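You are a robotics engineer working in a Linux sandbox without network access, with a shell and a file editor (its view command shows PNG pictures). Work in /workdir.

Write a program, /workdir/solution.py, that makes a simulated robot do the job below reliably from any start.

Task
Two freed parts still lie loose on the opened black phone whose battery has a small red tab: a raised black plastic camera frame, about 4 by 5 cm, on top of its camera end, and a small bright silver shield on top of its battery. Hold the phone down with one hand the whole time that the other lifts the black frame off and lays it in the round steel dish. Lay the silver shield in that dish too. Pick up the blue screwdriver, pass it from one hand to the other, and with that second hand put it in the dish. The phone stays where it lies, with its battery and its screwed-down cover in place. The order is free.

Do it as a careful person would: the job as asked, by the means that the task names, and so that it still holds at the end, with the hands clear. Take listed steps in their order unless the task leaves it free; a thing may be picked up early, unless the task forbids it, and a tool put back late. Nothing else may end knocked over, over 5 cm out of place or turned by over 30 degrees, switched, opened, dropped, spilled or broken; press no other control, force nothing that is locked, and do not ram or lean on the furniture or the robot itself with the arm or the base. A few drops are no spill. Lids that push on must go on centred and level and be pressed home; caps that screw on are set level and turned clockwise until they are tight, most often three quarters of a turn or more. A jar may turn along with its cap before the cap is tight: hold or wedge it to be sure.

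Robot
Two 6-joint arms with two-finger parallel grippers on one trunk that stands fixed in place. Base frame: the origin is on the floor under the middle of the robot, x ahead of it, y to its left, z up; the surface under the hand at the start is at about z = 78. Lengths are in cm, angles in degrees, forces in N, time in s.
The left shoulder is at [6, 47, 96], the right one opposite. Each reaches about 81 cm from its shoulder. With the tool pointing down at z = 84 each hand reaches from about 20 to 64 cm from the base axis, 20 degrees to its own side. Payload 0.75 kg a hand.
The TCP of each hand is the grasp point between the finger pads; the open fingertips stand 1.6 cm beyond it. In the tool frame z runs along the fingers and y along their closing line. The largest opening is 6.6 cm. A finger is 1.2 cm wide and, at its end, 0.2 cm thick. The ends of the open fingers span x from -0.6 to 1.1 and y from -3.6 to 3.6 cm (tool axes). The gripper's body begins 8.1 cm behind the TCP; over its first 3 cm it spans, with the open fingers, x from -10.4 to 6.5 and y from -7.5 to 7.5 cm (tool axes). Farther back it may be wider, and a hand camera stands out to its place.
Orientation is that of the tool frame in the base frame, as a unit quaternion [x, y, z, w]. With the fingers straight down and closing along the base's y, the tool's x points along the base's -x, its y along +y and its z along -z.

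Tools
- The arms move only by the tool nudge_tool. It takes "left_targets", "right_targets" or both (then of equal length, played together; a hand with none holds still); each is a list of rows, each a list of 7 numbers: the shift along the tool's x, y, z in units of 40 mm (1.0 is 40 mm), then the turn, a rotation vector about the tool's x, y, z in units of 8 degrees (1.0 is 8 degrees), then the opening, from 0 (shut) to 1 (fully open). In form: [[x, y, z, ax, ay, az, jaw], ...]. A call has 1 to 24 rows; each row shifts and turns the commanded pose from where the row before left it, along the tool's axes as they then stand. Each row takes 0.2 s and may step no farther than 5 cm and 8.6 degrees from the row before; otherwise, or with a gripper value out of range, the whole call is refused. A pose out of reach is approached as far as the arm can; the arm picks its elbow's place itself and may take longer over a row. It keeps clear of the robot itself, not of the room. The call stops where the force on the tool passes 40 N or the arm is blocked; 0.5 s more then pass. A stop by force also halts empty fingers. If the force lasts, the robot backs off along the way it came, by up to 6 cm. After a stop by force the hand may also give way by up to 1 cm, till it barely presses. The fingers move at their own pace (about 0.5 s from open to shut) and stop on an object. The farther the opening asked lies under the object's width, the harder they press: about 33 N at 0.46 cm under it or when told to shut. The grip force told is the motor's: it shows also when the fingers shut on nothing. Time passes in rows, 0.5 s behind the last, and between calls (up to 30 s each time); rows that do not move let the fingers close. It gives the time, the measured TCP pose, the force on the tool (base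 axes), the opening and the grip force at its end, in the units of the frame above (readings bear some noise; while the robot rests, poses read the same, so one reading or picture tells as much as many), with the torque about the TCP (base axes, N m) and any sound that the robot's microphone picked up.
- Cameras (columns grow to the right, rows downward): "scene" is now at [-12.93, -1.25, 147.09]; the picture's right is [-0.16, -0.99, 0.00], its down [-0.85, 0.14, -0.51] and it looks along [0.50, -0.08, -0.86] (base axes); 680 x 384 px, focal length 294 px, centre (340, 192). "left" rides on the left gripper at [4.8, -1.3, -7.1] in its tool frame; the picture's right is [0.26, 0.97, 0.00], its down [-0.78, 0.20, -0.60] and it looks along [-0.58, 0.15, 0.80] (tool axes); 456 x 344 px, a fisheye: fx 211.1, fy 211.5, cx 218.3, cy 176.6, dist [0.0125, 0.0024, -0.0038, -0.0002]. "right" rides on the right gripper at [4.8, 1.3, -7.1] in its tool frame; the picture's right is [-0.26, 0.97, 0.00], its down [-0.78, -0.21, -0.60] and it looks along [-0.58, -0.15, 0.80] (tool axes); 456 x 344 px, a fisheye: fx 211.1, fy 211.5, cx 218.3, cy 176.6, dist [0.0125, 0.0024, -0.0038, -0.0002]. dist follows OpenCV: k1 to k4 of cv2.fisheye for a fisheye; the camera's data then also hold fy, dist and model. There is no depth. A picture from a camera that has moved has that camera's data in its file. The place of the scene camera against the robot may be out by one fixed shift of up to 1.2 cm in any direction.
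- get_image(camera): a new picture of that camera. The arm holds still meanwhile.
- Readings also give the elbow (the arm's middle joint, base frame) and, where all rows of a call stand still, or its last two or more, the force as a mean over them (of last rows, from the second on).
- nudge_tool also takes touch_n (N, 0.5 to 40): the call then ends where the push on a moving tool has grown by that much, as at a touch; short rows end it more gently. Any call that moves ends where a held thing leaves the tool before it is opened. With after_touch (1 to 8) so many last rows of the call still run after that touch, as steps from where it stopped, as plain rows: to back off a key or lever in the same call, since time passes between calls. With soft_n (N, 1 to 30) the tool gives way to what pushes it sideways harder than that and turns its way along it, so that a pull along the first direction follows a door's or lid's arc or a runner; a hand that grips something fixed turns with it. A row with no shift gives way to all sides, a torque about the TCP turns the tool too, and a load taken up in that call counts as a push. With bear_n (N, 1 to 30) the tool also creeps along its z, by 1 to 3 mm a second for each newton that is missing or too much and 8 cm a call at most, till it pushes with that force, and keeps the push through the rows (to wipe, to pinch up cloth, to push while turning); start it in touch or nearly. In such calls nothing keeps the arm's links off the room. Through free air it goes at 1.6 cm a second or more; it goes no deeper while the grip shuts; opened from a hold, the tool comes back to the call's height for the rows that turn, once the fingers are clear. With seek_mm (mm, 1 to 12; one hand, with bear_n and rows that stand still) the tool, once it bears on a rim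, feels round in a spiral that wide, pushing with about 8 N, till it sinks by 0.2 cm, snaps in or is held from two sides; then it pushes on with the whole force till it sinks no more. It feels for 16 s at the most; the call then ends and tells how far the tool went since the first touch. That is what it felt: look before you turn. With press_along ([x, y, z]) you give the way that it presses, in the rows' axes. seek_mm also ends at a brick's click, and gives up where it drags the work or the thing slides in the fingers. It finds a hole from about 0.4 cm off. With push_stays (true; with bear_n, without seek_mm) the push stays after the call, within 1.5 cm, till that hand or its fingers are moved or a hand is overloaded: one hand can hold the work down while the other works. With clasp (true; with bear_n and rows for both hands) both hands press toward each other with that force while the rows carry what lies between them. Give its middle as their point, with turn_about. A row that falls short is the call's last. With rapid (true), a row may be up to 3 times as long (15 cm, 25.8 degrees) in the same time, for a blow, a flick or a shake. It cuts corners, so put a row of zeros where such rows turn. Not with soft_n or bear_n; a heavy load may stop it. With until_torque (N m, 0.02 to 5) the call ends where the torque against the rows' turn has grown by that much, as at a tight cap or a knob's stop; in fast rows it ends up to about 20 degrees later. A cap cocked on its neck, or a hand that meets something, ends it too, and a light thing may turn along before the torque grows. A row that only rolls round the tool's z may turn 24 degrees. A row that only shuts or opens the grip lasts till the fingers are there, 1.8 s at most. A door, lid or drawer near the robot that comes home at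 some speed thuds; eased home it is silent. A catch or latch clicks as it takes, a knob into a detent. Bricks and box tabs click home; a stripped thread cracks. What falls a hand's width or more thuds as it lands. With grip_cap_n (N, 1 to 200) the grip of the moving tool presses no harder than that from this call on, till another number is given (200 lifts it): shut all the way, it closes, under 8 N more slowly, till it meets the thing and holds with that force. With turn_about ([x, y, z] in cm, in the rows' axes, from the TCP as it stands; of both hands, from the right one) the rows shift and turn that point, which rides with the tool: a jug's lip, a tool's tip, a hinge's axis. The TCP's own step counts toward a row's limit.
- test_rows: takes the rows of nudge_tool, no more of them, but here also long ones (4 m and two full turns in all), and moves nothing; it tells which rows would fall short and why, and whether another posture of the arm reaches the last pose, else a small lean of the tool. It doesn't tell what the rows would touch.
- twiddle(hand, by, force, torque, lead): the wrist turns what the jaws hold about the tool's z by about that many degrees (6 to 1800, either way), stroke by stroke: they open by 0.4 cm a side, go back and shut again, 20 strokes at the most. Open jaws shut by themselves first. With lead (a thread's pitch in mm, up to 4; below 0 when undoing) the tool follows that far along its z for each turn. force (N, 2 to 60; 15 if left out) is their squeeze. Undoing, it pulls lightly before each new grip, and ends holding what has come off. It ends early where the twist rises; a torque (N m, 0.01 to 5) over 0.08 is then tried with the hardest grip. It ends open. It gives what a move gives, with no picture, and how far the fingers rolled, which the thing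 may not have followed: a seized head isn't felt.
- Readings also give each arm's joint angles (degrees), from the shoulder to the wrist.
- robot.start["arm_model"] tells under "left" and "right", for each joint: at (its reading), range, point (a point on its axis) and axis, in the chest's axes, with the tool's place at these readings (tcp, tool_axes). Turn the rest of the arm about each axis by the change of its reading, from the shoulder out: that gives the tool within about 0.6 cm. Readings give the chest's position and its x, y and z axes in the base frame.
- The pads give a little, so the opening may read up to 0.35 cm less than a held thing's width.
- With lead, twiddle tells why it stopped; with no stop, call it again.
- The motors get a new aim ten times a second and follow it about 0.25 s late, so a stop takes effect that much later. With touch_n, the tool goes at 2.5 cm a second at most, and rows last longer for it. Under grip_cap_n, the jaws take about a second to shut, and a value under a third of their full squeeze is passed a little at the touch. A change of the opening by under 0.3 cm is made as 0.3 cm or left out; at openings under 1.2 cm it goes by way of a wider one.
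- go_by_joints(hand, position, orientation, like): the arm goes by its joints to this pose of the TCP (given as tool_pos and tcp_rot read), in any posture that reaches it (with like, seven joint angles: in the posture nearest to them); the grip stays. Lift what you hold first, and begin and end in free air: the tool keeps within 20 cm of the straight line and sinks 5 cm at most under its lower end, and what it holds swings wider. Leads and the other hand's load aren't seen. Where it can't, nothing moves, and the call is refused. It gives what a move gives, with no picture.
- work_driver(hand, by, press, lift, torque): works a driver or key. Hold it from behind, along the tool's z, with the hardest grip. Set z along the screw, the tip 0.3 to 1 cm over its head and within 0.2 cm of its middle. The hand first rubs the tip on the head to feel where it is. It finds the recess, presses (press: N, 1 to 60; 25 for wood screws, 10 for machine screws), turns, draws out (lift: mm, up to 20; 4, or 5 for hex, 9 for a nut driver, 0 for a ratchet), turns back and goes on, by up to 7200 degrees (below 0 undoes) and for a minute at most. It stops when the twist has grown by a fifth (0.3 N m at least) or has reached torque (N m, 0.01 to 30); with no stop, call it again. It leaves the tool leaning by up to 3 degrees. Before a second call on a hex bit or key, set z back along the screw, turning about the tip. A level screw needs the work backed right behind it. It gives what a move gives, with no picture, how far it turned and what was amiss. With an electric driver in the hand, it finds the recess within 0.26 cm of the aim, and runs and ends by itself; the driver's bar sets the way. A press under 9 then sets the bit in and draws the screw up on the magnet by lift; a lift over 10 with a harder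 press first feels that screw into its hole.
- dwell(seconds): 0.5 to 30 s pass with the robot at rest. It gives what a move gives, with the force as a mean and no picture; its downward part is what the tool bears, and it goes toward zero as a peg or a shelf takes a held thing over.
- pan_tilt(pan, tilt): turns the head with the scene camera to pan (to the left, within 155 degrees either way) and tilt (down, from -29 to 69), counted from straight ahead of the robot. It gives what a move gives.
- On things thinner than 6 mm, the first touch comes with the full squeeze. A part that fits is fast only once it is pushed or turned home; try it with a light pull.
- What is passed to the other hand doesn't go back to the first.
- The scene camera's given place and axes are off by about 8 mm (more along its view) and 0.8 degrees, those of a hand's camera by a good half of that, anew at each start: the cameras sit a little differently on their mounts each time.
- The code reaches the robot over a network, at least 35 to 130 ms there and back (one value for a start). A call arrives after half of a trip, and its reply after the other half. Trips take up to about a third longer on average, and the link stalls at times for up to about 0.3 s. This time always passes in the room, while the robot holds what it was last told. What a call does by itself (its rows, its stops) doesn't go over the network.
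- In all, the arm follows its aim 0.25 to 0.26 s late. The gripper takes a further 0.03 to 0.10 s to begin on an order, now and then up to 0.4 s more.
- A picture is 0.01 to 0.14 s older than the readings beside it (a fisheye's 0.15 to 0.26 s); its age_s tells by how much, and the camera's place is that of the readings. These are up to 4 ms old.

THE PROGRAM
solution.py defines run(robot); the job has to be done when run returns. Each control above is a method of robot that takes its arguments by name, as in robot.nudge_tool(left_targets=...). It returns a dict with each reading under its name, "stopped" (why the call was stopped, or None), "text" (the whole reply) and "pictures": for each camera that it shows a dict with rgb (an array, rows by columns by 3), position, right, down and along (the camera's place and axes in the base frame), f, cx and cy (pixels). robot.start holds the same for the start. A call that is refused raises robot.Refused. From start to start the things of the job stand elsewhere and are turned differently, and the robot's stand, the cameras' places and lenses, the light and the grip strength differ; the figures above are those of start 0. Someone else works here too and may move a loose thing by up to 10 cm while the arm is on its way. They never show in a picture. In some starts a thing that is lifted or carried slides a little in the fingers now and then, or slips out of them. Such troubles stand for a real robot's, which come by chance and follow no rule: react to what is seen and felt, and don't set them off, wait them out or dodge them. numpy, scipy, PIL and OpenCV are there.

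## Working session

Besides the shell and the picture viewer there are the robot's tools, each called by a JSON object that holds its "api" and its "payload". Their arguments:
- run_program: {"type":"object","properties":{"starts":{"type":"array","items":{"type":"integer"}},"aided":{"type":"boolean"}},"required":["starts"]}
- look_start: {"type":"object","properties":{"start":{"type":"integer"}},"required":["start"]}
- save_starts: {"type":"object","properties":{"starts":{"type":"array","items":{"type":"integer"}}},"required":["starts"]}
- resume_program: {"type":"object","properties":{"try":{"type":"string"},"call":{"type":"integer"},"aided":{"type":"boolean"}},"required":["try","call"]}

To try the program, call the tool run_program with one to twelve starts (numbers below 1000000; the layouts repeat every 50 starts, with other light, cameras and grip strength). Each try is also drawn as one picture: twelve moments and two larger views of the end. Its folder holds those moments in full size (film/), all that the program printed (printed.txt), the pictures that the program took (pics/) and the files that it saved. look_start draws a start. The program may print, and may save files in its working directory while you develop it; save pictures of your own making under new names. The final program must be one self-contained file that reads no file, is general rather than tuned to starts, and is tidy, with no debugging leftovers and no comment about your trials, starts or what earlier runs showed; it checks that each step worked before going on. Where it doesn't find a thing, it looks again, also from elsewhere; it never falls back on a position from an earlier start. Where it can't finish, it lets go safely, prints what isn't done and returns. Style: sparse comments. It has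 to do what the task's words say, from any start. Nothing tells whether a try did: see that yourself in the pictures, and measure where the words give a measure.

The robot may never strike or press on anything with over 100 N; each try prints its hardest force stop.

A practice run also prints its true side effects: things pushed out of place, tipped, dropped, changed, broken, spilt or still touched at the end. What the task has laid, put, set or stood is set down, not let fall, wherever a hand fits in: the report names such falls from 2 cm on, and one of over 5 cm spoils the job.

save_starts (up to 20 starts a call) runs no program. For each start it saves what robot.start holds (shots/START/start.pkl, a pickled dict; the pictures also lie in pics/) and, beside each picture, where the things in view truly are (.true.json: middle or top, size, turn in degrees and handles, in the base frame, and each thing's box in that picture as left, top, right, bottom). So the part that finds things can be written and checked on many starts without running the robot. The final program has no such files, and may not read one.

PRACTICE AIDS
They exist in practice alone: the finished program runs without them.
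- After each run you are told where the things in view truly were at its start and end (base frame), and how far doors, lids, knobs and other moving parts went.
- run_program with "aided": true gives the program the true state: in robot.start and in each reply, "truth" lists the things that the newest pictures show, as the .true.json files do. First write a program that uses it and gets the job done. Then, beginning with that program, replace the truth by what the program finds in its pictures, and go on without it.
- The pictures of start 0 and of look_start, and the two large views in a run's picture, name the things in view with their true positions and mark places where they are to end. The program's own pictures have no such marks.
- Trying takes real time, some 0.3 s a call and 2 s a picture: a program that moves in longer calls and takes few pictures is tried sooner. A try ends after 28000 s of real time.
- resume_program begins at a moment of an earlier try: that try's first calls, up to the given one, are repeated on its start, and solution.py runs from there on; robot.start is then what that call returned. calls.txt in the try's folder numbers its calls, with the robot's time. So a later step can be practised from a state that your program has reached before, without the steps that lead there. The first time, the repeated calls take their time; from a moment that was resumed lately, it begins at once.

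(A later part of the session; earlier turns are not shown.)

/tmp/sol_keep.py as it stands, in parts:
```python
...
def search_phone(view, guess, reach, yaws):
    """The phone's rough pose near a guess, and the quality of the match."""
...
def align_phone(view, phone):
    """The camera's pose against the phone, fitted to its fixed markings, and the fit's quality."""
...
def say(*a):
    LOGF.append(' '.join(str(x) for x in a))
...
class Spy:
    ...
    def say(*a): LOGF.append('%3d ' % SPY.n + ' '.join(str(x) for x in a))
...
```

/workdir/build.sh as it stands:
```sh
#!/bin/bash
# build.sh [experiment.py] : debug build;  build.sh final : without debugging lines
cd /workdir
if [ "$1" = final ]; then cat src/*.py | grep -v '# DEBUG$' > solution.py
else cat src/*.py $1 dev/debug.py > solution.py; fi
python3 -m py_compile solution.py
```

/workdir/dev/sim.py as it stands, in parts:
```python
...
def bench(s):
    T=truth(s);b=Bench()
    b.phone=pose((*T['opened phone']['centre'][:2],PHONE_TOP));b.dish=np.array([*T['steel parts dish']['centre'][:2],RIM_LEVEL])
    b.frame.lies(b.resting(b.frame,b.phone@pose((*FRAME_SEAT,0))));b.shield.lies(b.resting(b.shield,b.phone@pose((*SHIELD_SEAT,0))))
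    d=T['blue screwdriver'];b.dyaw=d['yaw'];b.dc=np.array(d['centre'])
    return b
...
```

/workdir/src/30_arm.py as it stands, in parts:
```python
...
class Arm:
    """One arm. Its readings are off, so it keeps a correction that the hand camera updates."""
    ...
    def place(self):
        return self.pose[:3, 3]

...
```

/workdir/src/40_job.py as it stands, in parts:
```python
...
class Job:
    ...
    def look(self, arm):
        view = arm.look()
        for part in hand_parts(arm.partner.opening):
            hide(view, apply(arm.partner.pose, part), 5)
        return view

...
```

{"api": "run_program", "payload": {"starts": [60,61,63,64,66,67,68,69,72,73,74,75], "aided": true}}

```text
start 60: the program ran to its end; ended at 265 s after 157 calls; force stops 0; side effects: none; picture: runs/052_start60/film.png
truly, at the start (base frame, cm): opened phone middle [36.0, 0.0, 78.4], turned -90.0 degrees; camera frame middle [40.9, -0.5, 78.9], turned -90.0 degrees; steel parts dish middle [58.8, -6.3, 80.1], turned -162.0 degrees; shield can middle [34.5, 0.0, 78.8], turned -90.0 degrees; blue screwdriver middle [27.9, -21.7, 78.5], turned 58.0 degrees; phone battery middle [35.1, 0.0, 78.5], turned -90.0 degrees; board cover middle [41.1, 0.0, 78.6], turned -90.0 degrees; small plastic cup middle [70.5, -21.0, 80.0], turned -90.0 degrees; customer's battery middle [75.0, -13.5, 78.2], turned -84.0 degrees
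truly, at the end (base frame, cm): opened phone middle [36.1, -0.2, 78.4], turned -89.0 degrees; camera frame middle [58.2, -7.1, 78.6], turned -132.0 degrees; steel parts dish middle [58.7, -6.3, 80.1], turned -160.0 degrees; shield can middle [59.0, -5.1, 78.9], turned -56.0 degrees; blue screwdriver middle [58.7, -6.5, 79.4], turned 48.0 degrees; phone battery middle [35.2, -0.2, 78.5], turned -89.0 degrees; board cover middle [41.2, -0.1, 78.6], turned -89.0 degrees
truly, parts that move: phone power button slides from 0 (shut) to 1 (open) mm: -0 at the start, -0 to -0 on the way, -0 at the end; charger switch turns from -9 (shut) to 9 (open) degrees: -9 at the start, -9 to -9 on the way, -9 at the end; heater knob turns from 0 (shut) to 120 (open) degrees: 0 at the start, 0 to 0 on the way, 0 at the end
All three things lie in the dish.

start 61: the program ran to its end; ended at 267 s after 157 calls; force stops 0; side effects: none; picture: runs/052_start61/film.png
truly, at the start (base frame, cm): opened phone middle [36.0, 0.0, 78.4], turned -90.0 degrees; camera frame middle [40.9, -0.5, 78.9], turned -90.0 degrees; steel parts dish middle [57.5, -7.2, 80.1], turned -87.0 degrees; shield can middle [34.5, 0.0, 78.8], turned -90.0 degrees; blue screwdriver middle [37.3, -10.3, 78.5], turned -85.0 degrees; phone battery middle [35.1, 0.0, 78.5], turned -90.0 degrees; board cover middle [41.1, 0.0, 78.6], turned -90.0 degrees; small plastic cup middle [70.5, -21.0, 80.0], turned -90.0 degrees; usb plug middle [71.1, 10.0, 79.1], turned -90.0 degrees
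truly, at the end (base frame, cm): opened phone middle [36.1, -0.2, 78.4], turned -89.0 degrees; camera frame middle [58.2, -5.9, 78.6], turned -134.0 degrees; steel parts dish middle [57.2, -6.9, 80.1], turned -88.0 degrees; shield can middle [54.6, -8.2, 78.5], turned -64.0 degrees; blue screwdriver middle [57.4, -6.9, 79.3], turned 41.0 degrees; phone battery middle [35.2, -0.2, 78.5], turned -89.0 degrees; board cover middle [41.2, -0.1, 78.6], turned -89.0 degrees
truly, parts that move: charger switch turns from -9 (shut) to 9 (open) degrees: -9 at the start, -9 to -9 on the way, -9 at the end; phone power button slides from 0 (shut) to 1 (open) mm: -0 at the start, -0 to -0 on the way, -0 at the end; heater knob turns from 0 (shut) to 120 (open) degrees: 0 at the start, 0 to 0 on the way, 0 at the end
All three things lie in the dish.

start 63: the program ran to its end; ended at 268 s after 158 calls; force stops 0; side effects: none; picture: runs/052_start63/film.png
truly, at the start (base frame, cm): opened phone middle [36.0, 5.0, 78.4], turned -90.0 degrees; camera frame middle [40.9, 4.5, 78.9], turned -90.0 degrees; steel parts dish middle [55.7, 0.4, 80.1], turned 135.0 degrees; shield can middle [34.5, 5.0, 78.8], turned -90.0 degrees; blue screwdriver middle [35.5, -5.3, 78.5], turned -71.0 degrees; phone battery middle [35.1, 5.0, 78.5], turned -90.0 degrees; board cover middle [41.1, 5.0, 78.6], turned -90.0 degrees; usb plug middle [71.1, 15.0, 79.1], turned -90.0 degrees
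truly, at the end (base frame, cm): opened phone middle [36.0, 4.7, 78.4], turned -90.0 degrees; camera frame middle [54.5, 1.1, 78.6], turned -53.0 degrees; steel parts dish middle [54.9, 0.3, 80.1], turned 137.0 degrees; shield can middle [52.9, -2.7, 78.7], turned -128.0 degrees; blue screwdriver middle [54.6, 0.4, 79.2], turned -47.0 degrees; phone battery middle [35.1, 4.7, 78.5], turned -90.0 degrees; board cover middle [41.1, 4.7, 78.6], turned -90.0 degrees; phone screw middle [42.7, 1.7, 78.6], turned -90.0 degrees
truly, parts that move: heater knob turns from 0 (shut) to 120 (open) degrees: 0 at the start, 0 to 0 on the way, 0 at the end; charger switch turns from -9 (shut) to 9 (open) degrees: -9 at the start, -9 to -9 on the way, -9 at the end; phone power button slides from 0 (shut) to 1 (open) mm: -0 at the start, -0 to -0 on the way, -0 at the end
All three things lie in the dish.

start 64: the program ran to its end; ended at 279 s after 159 calls; force stops 0; side effects: none; picture: runs/052_start64/film.png
truly, at the start (base frame, cm): opened phone middle [36.0, 5.0, 78.4], turned -90.0 degrees; camera frame middle [40.9, 4.5, 78.9], turned -90.0 degrees; steel parts dish middle [56.1, -5.9, 80.1], turned 179.0 degrees; shield can middle [34.5, 5.0, 78.8], turned -90.0 degrees; blue screwdriver middle [39.3, -7.5, 78.5], turned 79.0 degrees; phone battery middle [35.1, 5.0, 78.5], turned -90.0 degrees; board cover middle [41.1, 5.0, 78.6], turned -90.0 degrees; usb plug middle [71.1, 15.0, 79.1], turned -90.0 degrees
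truly, at the end (base frame, cm): opened phone middle [36.0, 5.0, 78.4], turned -90.0 degrees; camera frame middle [55.6, -5.2, 78.6], turned -49.0 degrees; steel parts dish middle [55.9, -5.4, 80.1], turned 178.0 degrees; shield can middle [53.3, -3.0, 78.9], turned -139.0 degrees; blue screwdriver middle [56.3, -5.7, 79.3], turned 38.0 degrees; phone battery middle [35.1, 5.0, 78.5], turned -90.0 degrees; board cover middle [41.1, 5.0, 78.6], turned -90.0 degrees
truly, parts that move: charger switch turns from -9 (shut) to 9 (open) degrees: -9 at the start, -9 to -9 on the way, -9 at the end; heater knob turns from 0 (shut) to 120 (open) degrees: 0 at the start, 0 to 0 on the way, 0 at the end; phone power button slides from 0 (shut) to 1 (open) mm: -0 at the start, -0 to -0 on the way, -0 at the end
All three things lie in the dish.

start 66: the program ran to its end; ended at 261 s after 160 calls; force stops 0; side effects: none; picture: runs/052_start66/film.png
truly, at the start (base frame, cm): opened phone middle [36.0, 5.0, 78.4], turned -90.0 degrees; camera frame middle [40.9, 4.5, 78.9], turned -90.0 degrees; steel parts dish middle [59.6, 1.5, 80.1], turned -56.0 degrees; shield can middle [34.5, 5.0, 78.8], turned -90.0 degrees; blue screwdriver middle [26.1, -13.5, 78.5], turned -79.0 degrees; board cover middle [41.1, 5.0, 78.6], turned -90.0 degrees; phone battery middle [35.1, 5.0, 78.5], turned -90.0 degrees; usb plug middle [71.1, 15.0, 79.1], turned -90.0 degrees; charger switch middle [74.8, 15.0, 82.0], turned to -9.0 degrees (shut -9.0, open 9.0); small plastic cup middle [70.5, -16.0, 80.0], turned -90.0 degrees; bench charger middle [77.1, 15.0, 79.8], turned -90.0 degrees
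truly, at the end (base frame, cm): opened phone middle [36.2, 4.9, 78.4], turned -90.0 degrees; camera frame middle [59.1, 1.4, 78.6], turned -40.0 degrees; steel parts dish middle [59.1, 1.6, 80.1], turned -55.0 degrees; shield can middle [56.2, 3.7, 78.7], turned -129.0 degrees; blue screwdriver middle [58.5, 1.8, 79.5], turned 66.0 degrees; phone battery middle [35.3, 4.9, 78.5], turned -90.0 degrees; board cover middle [41.3, 4.9, 78.6], turned -90.0 degrees
truly, parts that move: charger switch turns from -9 (shut) to 9 (open) degrees: -9 at the start, -9 to -9 on the way, -9 at the end; heater knob turns from 0 (shut) to 120 (open) degrees: 0 at the start, 0 to 0 on the way, 0 at the end; phone power button slides from 0 (shut) to 1 (open) mm: -0 at the start, -0 to -0 on the way, -0 at the end
All three things lie in the dish.

start 67: the program ran to its end; ended at 251 s after 154 calls; force stops 0; side effects: none; picture: runs/052_start67/film.png
truly, at the start (base frame, cm): opened phone middle [36.0, 5.0, 78.4], turned -90.0 degrees; camera frame middle [40.9, 4.5, 78.9], turned -90.0 degrees; steel parts dish middle [57.4, 4.3, 80.1], turned -70.0 degrees; shield can middle [34.5, 5.0, 78.8], turned -90.0 degrees; blue screwdriver middle [26.6, -3.9, 78.5], turned 106.0 degrees; phone battery middle [35.1, 5.0, 78.5], turned -90.0 degrees; board cover middle [41.1, 5.0, 78.6], turned -90.0 degrees; small plastic cup middle [70.5, -16.0, 80.0], turned -90.0 degrees
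truly, at the end (base frame, cm): opened phone middle [36.1, 4.8, 78.4], turned -89.0 degrees; camera frame middle [56.7, 5.0, 78.6], turned -52.0 degrees; steel parts dish middle [57.3, 4.5, 80.1], turned -70.0 degrees; shield can middle [58.5, 4.5, 78.9], turned -122.0 degrees; blue screwdriver middle [57.2, 4.5, 79.4], turned 133.0 degrees; phone battery middle [35.2, 4.7, 78.5], turned -89.0 degrees; board cover middle [41.2, 4.8, 78.6], turned -89.0 degrees; phone screw middle [39.7, 1.7, 78.6], turned -89.0 degrees; phone screw middle [42.7, 1.8, 78.6], turned -89.0 degrees
truly, parts that move: charger switch turns from -9 (shut) to 9 (open) degrees: -9 at the start, -9 to -9 on the way, -9 at the end; phone power button slides from 0 (shut) to 1 (open) mm: -0 at the start, -0 to -0 on the way, -0 at the end
All three things lie in the dish.

start 68: the program ran to its end; ended at 253 s after 153 calls; force stops 0; side effects: none; picture: runs/052_start68/film.png
truly, at the start (base frame, cm): opened phone middle [36.0, 5.0, 78.4], turned -90.0 degrees; camera frame middle [40.9, 4.5, 78.9], turned -90.0 degrees; steel parts dish middle [57.8, 4.8, 80.1], turned -80.0 degrees; shield can middle [34.5, 5.0, 78.8], turned -90.0 degrees; blue screwdriver middle [27.5, -15.0, 78.5], turned 52.0 degrees; phone battery middle [35.1, 5.0, 78.5], turned -90.0 degrees; board cover middle [41.1, 5.0, 78.6], turned -90.0 degrees
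truly, at the end (base frame, cm): opened phone middle [36.1, 4.8, 78.4], turned -89.0 degrees; camera frame middle [57.6, 4.7, 78.6], turned -48.0 degrees; steel parts dish middle [57.7, 4.9, 80.1], turned -79.0 degrees; shield can middle [55.3, 7.5, 78.7], turned -140.0 degrees; blue screwdriver middle [57.7, 5.1, 79.6], turned 132.0 degrees; phone battery middle [35.2, 4.8, 78.5], turned -89.0 degrees; board cover middle [41.2, 4.9, 78.6], turned -89.0 degrees; phone screw middle [42.8, 1.8, 78.6], turned -89.0 degrees
truly, parts that move: charger switch turns from -9 (shut) to 9 (open) degrees: -9 at the start, -9 to -9 on the way, -9 at the end; phone power button slides from 0 (shut) to 1 (open) mm: -0 at the start, -0 to -0 on the way, -0 at the end
All three things lie in the dish.

start 69: the program ran to its end; ended at 242 s after 156 calls; force stops 0; side effects: none; picture: runs/052_start69/film.png
truly, at the start (base frame, cm): opened phone middle [36.0, 0.0, 78.4], turned -90.0 degrees; camera frame middle [40.9, -0.5, 78.9], turned -90.0 degrees; steel parts dish middle [54.7, -7.2, 80.1], turned -3.0 degrees; shield can middle [34.5, 0.0, 78.8], turned -90.0 degrees; blue screwdriver middle [34.2, -21.6, 78.5], turned -171.0 degrees; phone battery middle [35.1, 0.0, 78.5], turned -90.0 degrees; board cover middle [41.1, 0.0, 78.6], turned -90.0 degrees; small plastic cup middle [70.5, -21.0, 80.0], turned -90.0 degrees; usb plug middle [71.1, 10.0, 79.1], turned -90.0 degrees; charger switch middle [74.8, 10.0, 82.0], turned to -9.0 degrees (shut -9.0, open 9.0)
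truly, at the end (base frame, cm): opened phone middle [36.1, -0.2, 78.4], turned -89.0 degrees; camera frame middle [55.1, -6.2, 78.6], turned -121.0 degrees; steel parts dish middle [54.6, -7.1, 80.1], turned -4.0 degrees; shield can middle [51.5, -8.8, 78.5], turned -60.0 degrees; blue screwdriver middle [54.3, -7.9, 79.3], turned 36.0 degrees; phone screw middle [42.8, -3.2, 78.6], turned -89.0 degrees; phone battery middle [35.2, -0.2, 78.5], turned -89.0 degrees; board cover middle [41.2, -0.2, 78.6], turned -89.0 degrees
truly, parts that move: charger switch turns from -9 (shut) to 9 (open) degrees: -9 at the start, -9 to -9 on the way, -9 at the end; phone power button slides from 0 (shut) to 1 (open) mm: -0 at the start, -0 to -0 on the way, -0 at the end; heater knob turns from 0 (shut) to 120 (open) degrees: 0 at the start, 0 to 0 on the way, 0 at the end
All three things lie in the dish.

start 72: the program ran to its end; ended at 289 s after 170 calls; force stops 0; side effects: none; picture: runs/052_start72/film.png
truly, at the start (base frame, cm): opened phone middle [36.0, 10.0, 78.4], turned -90.0 degrees; camera frame middle [40.9, 9.5, 78.9], turned -90.0 degrees; steel parts dish middle [58.1, 0.9, 80.1], turned 95.0 degrees; shield can middle [34.5, 10.0, 78.8], turned -90.0 degrees; blue screwdriver middle [25.8, -10.6, 78.5], turned 110.0 degrees; phone battery middle [35.1, 10.0, 78.5], turned -90.0 degrees; board cover middle [41.1, 10.0, 78.6], turned -90.0 degrees; small plastic cup middle [70.5, -11.0, 80.0], turned -90.0 degrees; usb plug middle [71.1, 20.0, 79.1], turned -90.0 degrees
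truly, at the end (base frame, cm): opened phone middle [36.2, 9.9, 78.4], turned -90.0 degrees; camera frame middle [57.5, 1.4, 78.6], turned -51.0 degrees; steel parts dish middle [57.6, 1.2, 80.1], turned 96.0 degrees; shield can middle [55.6, 3.9, 78.9], turned -141.0 degrees; blue screwdriver middle [57.7, 1.1, 79.4], turned 37.0 degrees; phone battery middle [35.3, 9.9, 78.5], turned -90.0 degrees; board cover middle [41.3, 9.9, 78.6], turned -90.0 degrees
truly, parts that move: charger switch turns from -9 (shut) to 9 (open) degrees: -9 at the start, -9 to -9 on the way, -9 at the end; heater knob turns from 0 (shut) to 120 (open) degrees: 0 at the start, 0 to 0 on the way, 0 at the end; phone power button slides from 0 (shut) to 1 (open) mm: -0 at the start, -0 to -0 on the way, -0 at the end
Trouble: the blue screwdriver is no longer where it was.
All three things lie in the dish.

start 73: the program ran to its end; ended at 246 s after 156 calls; force stops 0; side effects: none; picture: runs/052_start73/film.png
truly, at the start (base frame, cm): opened phone middle [36.0, 10.0, 78.4], turned -90.0 degrees; camera frame middle [40.9, 9.5, 78.9], turned -90.0 degrees; steel parts dish middle [55.3, 6.3, 80.1], turned -94.0 degrees; shield can middle [34.5, 10.0, 78.8], turned -90.0 degrees; blue screwdriver middle [40.4, 0.0, 78.5], turned -119.0 degrees; phone battery middle [35.1, 10.0, 78.5], turned -90.0 degrees; board cover middle [41.1, 10.0, 78.6], turned -90.0 degrees; small plastic cup middle [70.5, -11.0, 80.0], turned -90.0 degrees
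truly, at the end (base frame, cm): opened phone middle [36.2, 9.7, 78.4], turned -89.0 degrees; camera frame middle [55.7, 5.0, 78.6], turned -61.0 degrees; steel parts dish middle [55.2, 6.1, 80.1], turned -94.0 degrees; shield can middle [53.0, 8.4, 78.5], turned -121.0 degrees; blue screwdriver middle [54.7, 5.5, 79.4], turned 80.0 degrees; phone screw middle [41.3, 12.8, 78.6], turned -89.0 degrees; phone battery middle [35.3, 9.6, 78.5], turned -89.0 degrees; board cover middle [41.3, 9.7, 78.6], turned -89.0 degrees; phone screw middle [39.8, 6.6, 78.6], turned -89.0 degrees; phone screw middle [42.8, 6.7, 78.6], turned -89.0 degrees
truly, parts that move: charger switch turns from -9 (shut) to 9 (open) degrees: -9 at the start, -9 to -9 on the way, -9 at the end; phone power button slides from 0 (shut) to 1 (open) mm: -0 at the start, -0 to -0 on the way, -0 at the end; heater knob turns from 0 (shut) to 120 (open) degrees: 0 at the start, 0 to 0 on the way, 0 at the end
All three things lie in the dish.

start 74: the program ran to its end; ended at 256 s after 154 calls; force stops 0; side effects: none; picture: runs/052_start74/film.png
truly, at the start (base frame, cm): opened phone middle [36.0, 5.0, 78.4], turned -90.0 degrees; camera frame middle [40.9, 4.5, 78.9], turned -90.0 degrees; steel parts dish middle [57.3, 2.7, 80.1], turned 166.0 degrees; shield can middle [34.5, 5.0, 78.8], turned -90.0 degrees; blue screwdriver middle [27.4, -5.7, 78.5], turned 60.0 degrees; phone battery middle [35.1, 5.0, 78.5], turned -90.0 degrees; board cover middle [41.1, 5.0, 78.6], turned -90.0 degrees; usb plug middle [71.1, 15.0, 79.1], turned -90.0 degrees; charger switch middle [74.8, 15.0, 82.0], turned to -9.0 degrees (shut -9.0, open 9.0)
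truly, at the end (base frame, cm): opened phone middle [36.2, 4.9, 78.4], turned -90.0 degrees; camera frame middle [57.1, 2.9, 78.6], turned -50.0 degrees; steel parts dish middle [57.0, 2.8, 80.1], turned 167.0 degrees; shield can middle [54.7, 5.4, 78.7], turned -141.0 degrees; blue screwdriver middle [58.5, 4.0, 79.3], turned -54.0 degrees; phone battery middle [35.3, 4.9, 78.5], turned -90.0 degrees; board cover middle [41.3, 4.9, 78.6], turned -90.0 degrees; phone screw middle [42.8, 1.8, 78.6], turned -90.0 degrees
truly, parts that move: charger switch turns from -9 (shut) to 9 (open) degrees: -9 at the start, -9 to -9 on the way, -9 at the end; phone power button slides from 0 (shut) to 1 (open) mm: -0 at the start, -0 to -0 on the way, -0 at the end; heater knob turns from 0 (shut) to 120 (open) degrees: 0 at the start, 0 to 0 on the way, 0 at the end
All three things lie in the dish.

start 75: the program ran to its end; ended at 255 s after 155 calls; force stops 0; side effects: none; picture: runs/052_start75/film.png
truly, at the start (base frame, cm): opened phone middle [36.0, 5.0, 78.4], turned -90.0 degrees; camera frame middle [40.9, 4.5, 78.9], turned -90.0 degrees; steel parts dish middle [56.3, 0.6, 80.1], turned -19.0 degrees; shield can middle [34.5, 5.0, 78.8], turned -90.0 degrees; blue screwdriver middle [40.4, -14.0, 78.5], turned 165.0 degrees; phone battery middle [35.1, 5.0, 78.5], turned -90.0 degrees; board cover middle [41.1, 5.0, 78.6], turned -90.0 degrees
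truly, at the end (base frame, cm): opened phone middle [36.1, 4.7, 78.4], turned -89.0 degrees; camera frame middle [55.8, 0.8, 78.6], turned -44.0 degrees; steel parts dish middle [56.1, 0.7, 80.1], turned -18.0 degrees; shield can middle [52.9, 1.8, 78.7], turned -124.0 degrees; blue screwdriver middle [57.6, 1.7, 79.3], turned -59.0 degrees; phone battery middle [35.2, 4.7, 78.5], turned -89.0 degrees; board cover middle [41.2, 4.8, 78.6], turned -89.0 degrees; phone screw middle [42.7, 1.7, 78.6], turned -89.0 degrees
truly, parts that move: heater knob turns from 0 (shut) to 120 (open) degrees: 0 at the start, 0 to 0 on the way, 0 at the end; charger switch turns from -9 (shut) to 9 (open) degrees: -9 at the start, -9 to -9 on the way, -9 at the end; phone power button slides from 0 (shut) to 1 (open) mm: -0 at the start, -0 to -0 on the way, -0 at the end
All three things lie in the dish.
```

```bash
cd /workdir; sed -n 8,75p runs/052_start63/log.txt | cut -c1-210
```

```text
  6 move left to [39.9  6.6 85. ] off [-0.14  0.   -0.09] 0.3 F [-13.45  16.84  -1.16] w 6.6 effort 0.02
  8 pic 1 left
  8 phone quality 0.93
  8 fix left shift [ 0.    0.   -0.31] [-1.74 -1.5  -0.71] slip [ 0.    0.   -0.31] at [3.82 1.35 5.91] phone [35.96  5.17]
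  8 track black frame [41.04  4.76 78.9 ] 2 up [0. 0.] score 4.19 ERR [0.17 0.09 0.  ] yaw 2 (tilt 0)
  8 track black frame [40.97  4.76 78.9 ] -176 up [0. 0.] score 3.01 ERR [0.1  0.09 0.  ] yaw 184 (tilt 0)
  8 track black frame [36.96  4.16 78.9 ] -177 up [0. 0.] score 0.33 ERR [-3.9  -0.51  0.  ] yaw 183 (tilt 0)
  8 track black frame [37.67  4.3  78.9 ] 7 up [0. 0.] score -0.32 ERR [-3.19 -0.37  0.  ] yaw 6 (tilt 0)
  8 track black frame [38.31 -5.56 78.2 ] 90 up [0. 0.] score 0.0 ERR [ -2.56 -10.23  -0.7 ] yaw 90 (tilt 0)
  8 track black frame [38.33 -5.58 78.2 ] -78 up [0. 0.] score 0.0 ERR [ -2.53 -10.24  -0.7 ] yaw -78 (tilt 0)
  9 move left to [53.76  2.04 85.  ] off [-0.03  0.04  0.05] 0.2 F [-15.64  13.67   1.8 ] w 6.6 effort 0.07
 11 pic 2 left
 11 dish quality 0.9 0.96 dz 0.0 [-0.29  1.1   0.2 ]
 11 fix left slip [ 0.    0.   -0.31] dish [55.54  1.17 82.3 ]
 11 hold right [-6.34 -1.84  0.12] [ 91  15 -20] [ 69.66  49.6   75.77 -21.91  34.91  -8.12]
 12 jaw right 6.6 6.6
 13 move right to [29.65  3.22 84.82] off [-0.12 -0.52 -0.46] 1.1 F [ -5.74 -17.09   2.39] w 6.6 effort 0.0
 15 pic 3 right
 15 phone quality 0.94
 15 fix right shift [ 0.65 -0.81 -0.55] [-0.6   0.75 -0.92] slip [ 0.65 -0.81 -0.55] at [-5.82 -3.13  5.13] phone [35.96  5.17]
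 16 move right to [29.65  3.22 81.32] off [ 0.1  -0.2  -0.12] 0.6 F [-0.32 -1.72  5.42] w 6.6 effort 0.0
 18 pic 4 right
 18 phone quality 0.93
 18 fix right shift [0.06 0.01 0.06] [ 0.14  0.17 -0.03] slip [ 0.71 -0.8  -0.5 ] at [-6.19 -2.03  2.52] phone [35.96  5.17]
 19 jaw right 0 0.0
 20 move right to [29.65  3.22 80.02] off [0.05 0.09 0.26] 0.3 F [1.74 4.83 6.61] w 0.0 effort 0.0
 21 move right to [29.65  3.22 78.87] off [-0.04  0.04  0.13] 0.4 F [2.12 5.06 5.78] w 0.0 effort 0.0
 22 press right [-0.13  0.01 -0.03] F [2.7 6.4 9.5]
 23 press right [-0.13  0.03 -0.04] F [ 1.5  6.  12.4]
 24 bear right [29.53  3.26 78.77] [-0.55 -0.88 10.94]
 24 grasp left black frame 2.5 Grasp(x=0, yaw=270, pitch=35, width=5.7, opening=6.6, way_out=array([0., 0., 1.]))
 25 move left to [41.05  4.37 84.98] off [-0.16  0.01 -0.51] 0.7 F [ 13.51 -12.74  -6.31] w 6.6 effort 0.09
 27 pic 5 left
 27 phone quality 0.94
 27 fix left shift [-0.33  0.12 -0.22] [ 0.11 -0.22 -0.2 ] slip [-0.33  0.12 -0.52] at [ 4.55 -0.72  5.55] phone [35.96  5.17]
 27 track black frame [40.96  4.9  78.9 ] 0 up [0. 0.] score 3.58 ERR [0.1  0.23 0.  ] yaw 0 (tilt 0)
 28 move left to [40.96  4.51 81.48] off [-0.01 -0.08  0.15] 0.2 F [-10.77   9.33   3.78] w 6.6 effort 0.1
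 30 pic 6 left
 30 phone quality 0.93
 30 fix left shift [-0.01 -0.04 -0.  ] [-0.04  0.22  0.06] slip [-0.35  0.08 -0.53] at [ 4.99 -0.87  2.93] phone [35.96  5.17]
 30 track black frame [40.96  4.97 78.9 ] -2 up [0. 0.] score 2.34 ERR [0.1 0.3 0. ] yaw -2 (tilt 0)
 31 move left to [40.95  4.58 80.28] off [-0.13 -0.07  0.03] 0.4 F [-12.98   9.24   3.43] w 6.6 effort 0.11
 33 pic 7 left
 33 phone quality 0.9
 33 fix left shift [-0.04  0.03  0.  ] [-0.1   0.14 -0.05] slip [-0.39  0.11 -0.53] at [ 4.82 -0.73  1.62] phone [35.96  5.17]
 33 track black frame [40.9   5.04 78.9 ] -5 up [0. 0.] score 1.62 ERR [ 0.03  0.37 -0.  ] yaw -5 (tilt 0)
 34 move left to [40.86  4.65 80.08] off [-0.15 -0.02  0.01] 0.3 F [-13.47   9.96   3.63] w 6.6 effort 0.12
 35 move left to [40.86  4.65 79.03] off [ 0.12 -0.01  0.04] 0.5 F [ 3.58 -2.6   5.59] w 6.6 effort 0.13
 36 press left [0.1  0.02 0.04] F [-8.1  5.7  6.7]
 38 pic 8 left
 40 jaw left 0 5.61
 41 move left to [40.72  4.55 83.59] off [ 0.    0.14 -0.35] 0.5 F [-1.76  1.49 -8.88] w 5.61 effort 0.11
 41 lay [-53  35   0] [-0.61  0.8  79.51] [-40.45  63.84  49.86 -13.12  32.62  21.25]
 42 move left to [55.15  1.69 83.42] off [ 0.01  0.02 -0.14] 0.6 F [-19.97  16.74   1.18] w 5.61 effort 0.41
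 44 pic 9 left
 44 dish quality 0.84 0.89 dz -0.05 [-0.12  0.15  0.08]
 44 fix left slip [-0.39  0.11 -0.35] dish [55.3   1.21 82.3 ]
 44 EXP hover black  z 83.15/83.3 tilt 1
 44 lay [-53  35   0] [-0.6   0.8  79.51] [-40.56  63.39  50.76 -13.29  32.18  21.46]
 45 move left to [54.91  1.72 82.1 ] off [ 0.08 -0.12 -0.  ] 0.4 F [ 3.53 -3.    5.21] w 5.61 effort 0.29
 47 pic 10 left
 47 dish quality 0.86 0.9 dz 0.04 [-0.01  0.06  0.01]
 47 fix left slip [-0.39  0.11 -0.32] dish [55.35  1.21 82.3 ]
 48 move left to [54.96  1.72 80.9 ] off [-0.07 -0.08 -0.04] 0.4 F [ 4.17 -3.2   5.36] w 5.61 effort 0.27
 49 move left to [54.96  1.72 79.5 ] off [ 0.01 -0.03 -0.01] 0.1 F [ 4.03 -3.92  5.17] w 5.61 effort 0.25
 51 pic 11 left
 52 jaw left 6.3100000000000005 6.3
 53 move left to [55.01  1.79 85.32] off [-0.19  0.12 -0.87] 1.2 F [-1.43  1.14 -8.76] w 6.3 effort 0.43
```

View /workdir/runs/052_start63/film.png

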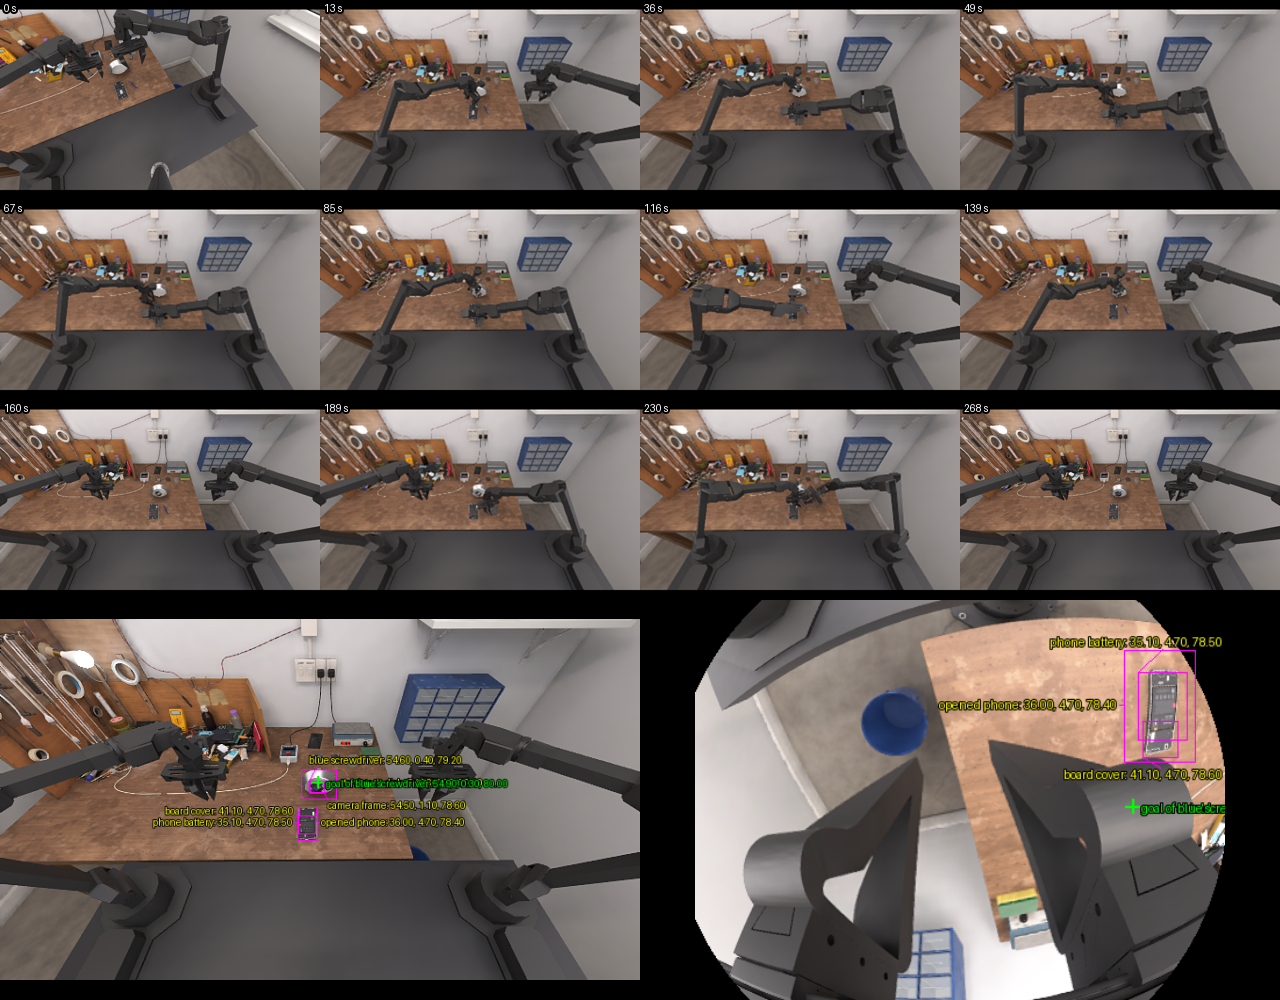

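```bash
cd /workdir && cat > dev/e30.py <<'E'

_note = Arm.note
HOLD = []
def _n(self, reply):
    j = JOB[0] if JOB else None
    try: _note(self, reply)
    finally:
        if j and j.holder: HOLD.append((j.holder.force[2], j.holder.place[2], j.holder.place[0], j.holder.place[1]))
Arm.note = _n
JOB = []
_rp = Job.release_phone
def _r(self):
    if self.holder and HOLD:
        H = np.array(HOLD); arm = self.holder
        view = self.look(arm)
        camera, q = align_phone(view, search_phone(view, self.bench.phone, 1, range(-4, 5, 2))[0])
        say('EXP hold', arm.name, len(H), 'Fz min/med/max', np.percentile(H[:, 0], [0, 50, 100]), 'range z,x,y', np.ptp(H[:, 1:], axis=0), 'seen tip', (camera @ inv(arm.mount))[:3, 3], round(q, 2))
        HOLD.clear()
    _rp(self)
Job.release_phone = _r
_ji = Job.__init__
def _i(self, robot):
    _ji(self, robot); JOB.append(self)
Job.__init__ = _i
E
./build.sh dev/e30.py
```

```text
(no output)
```

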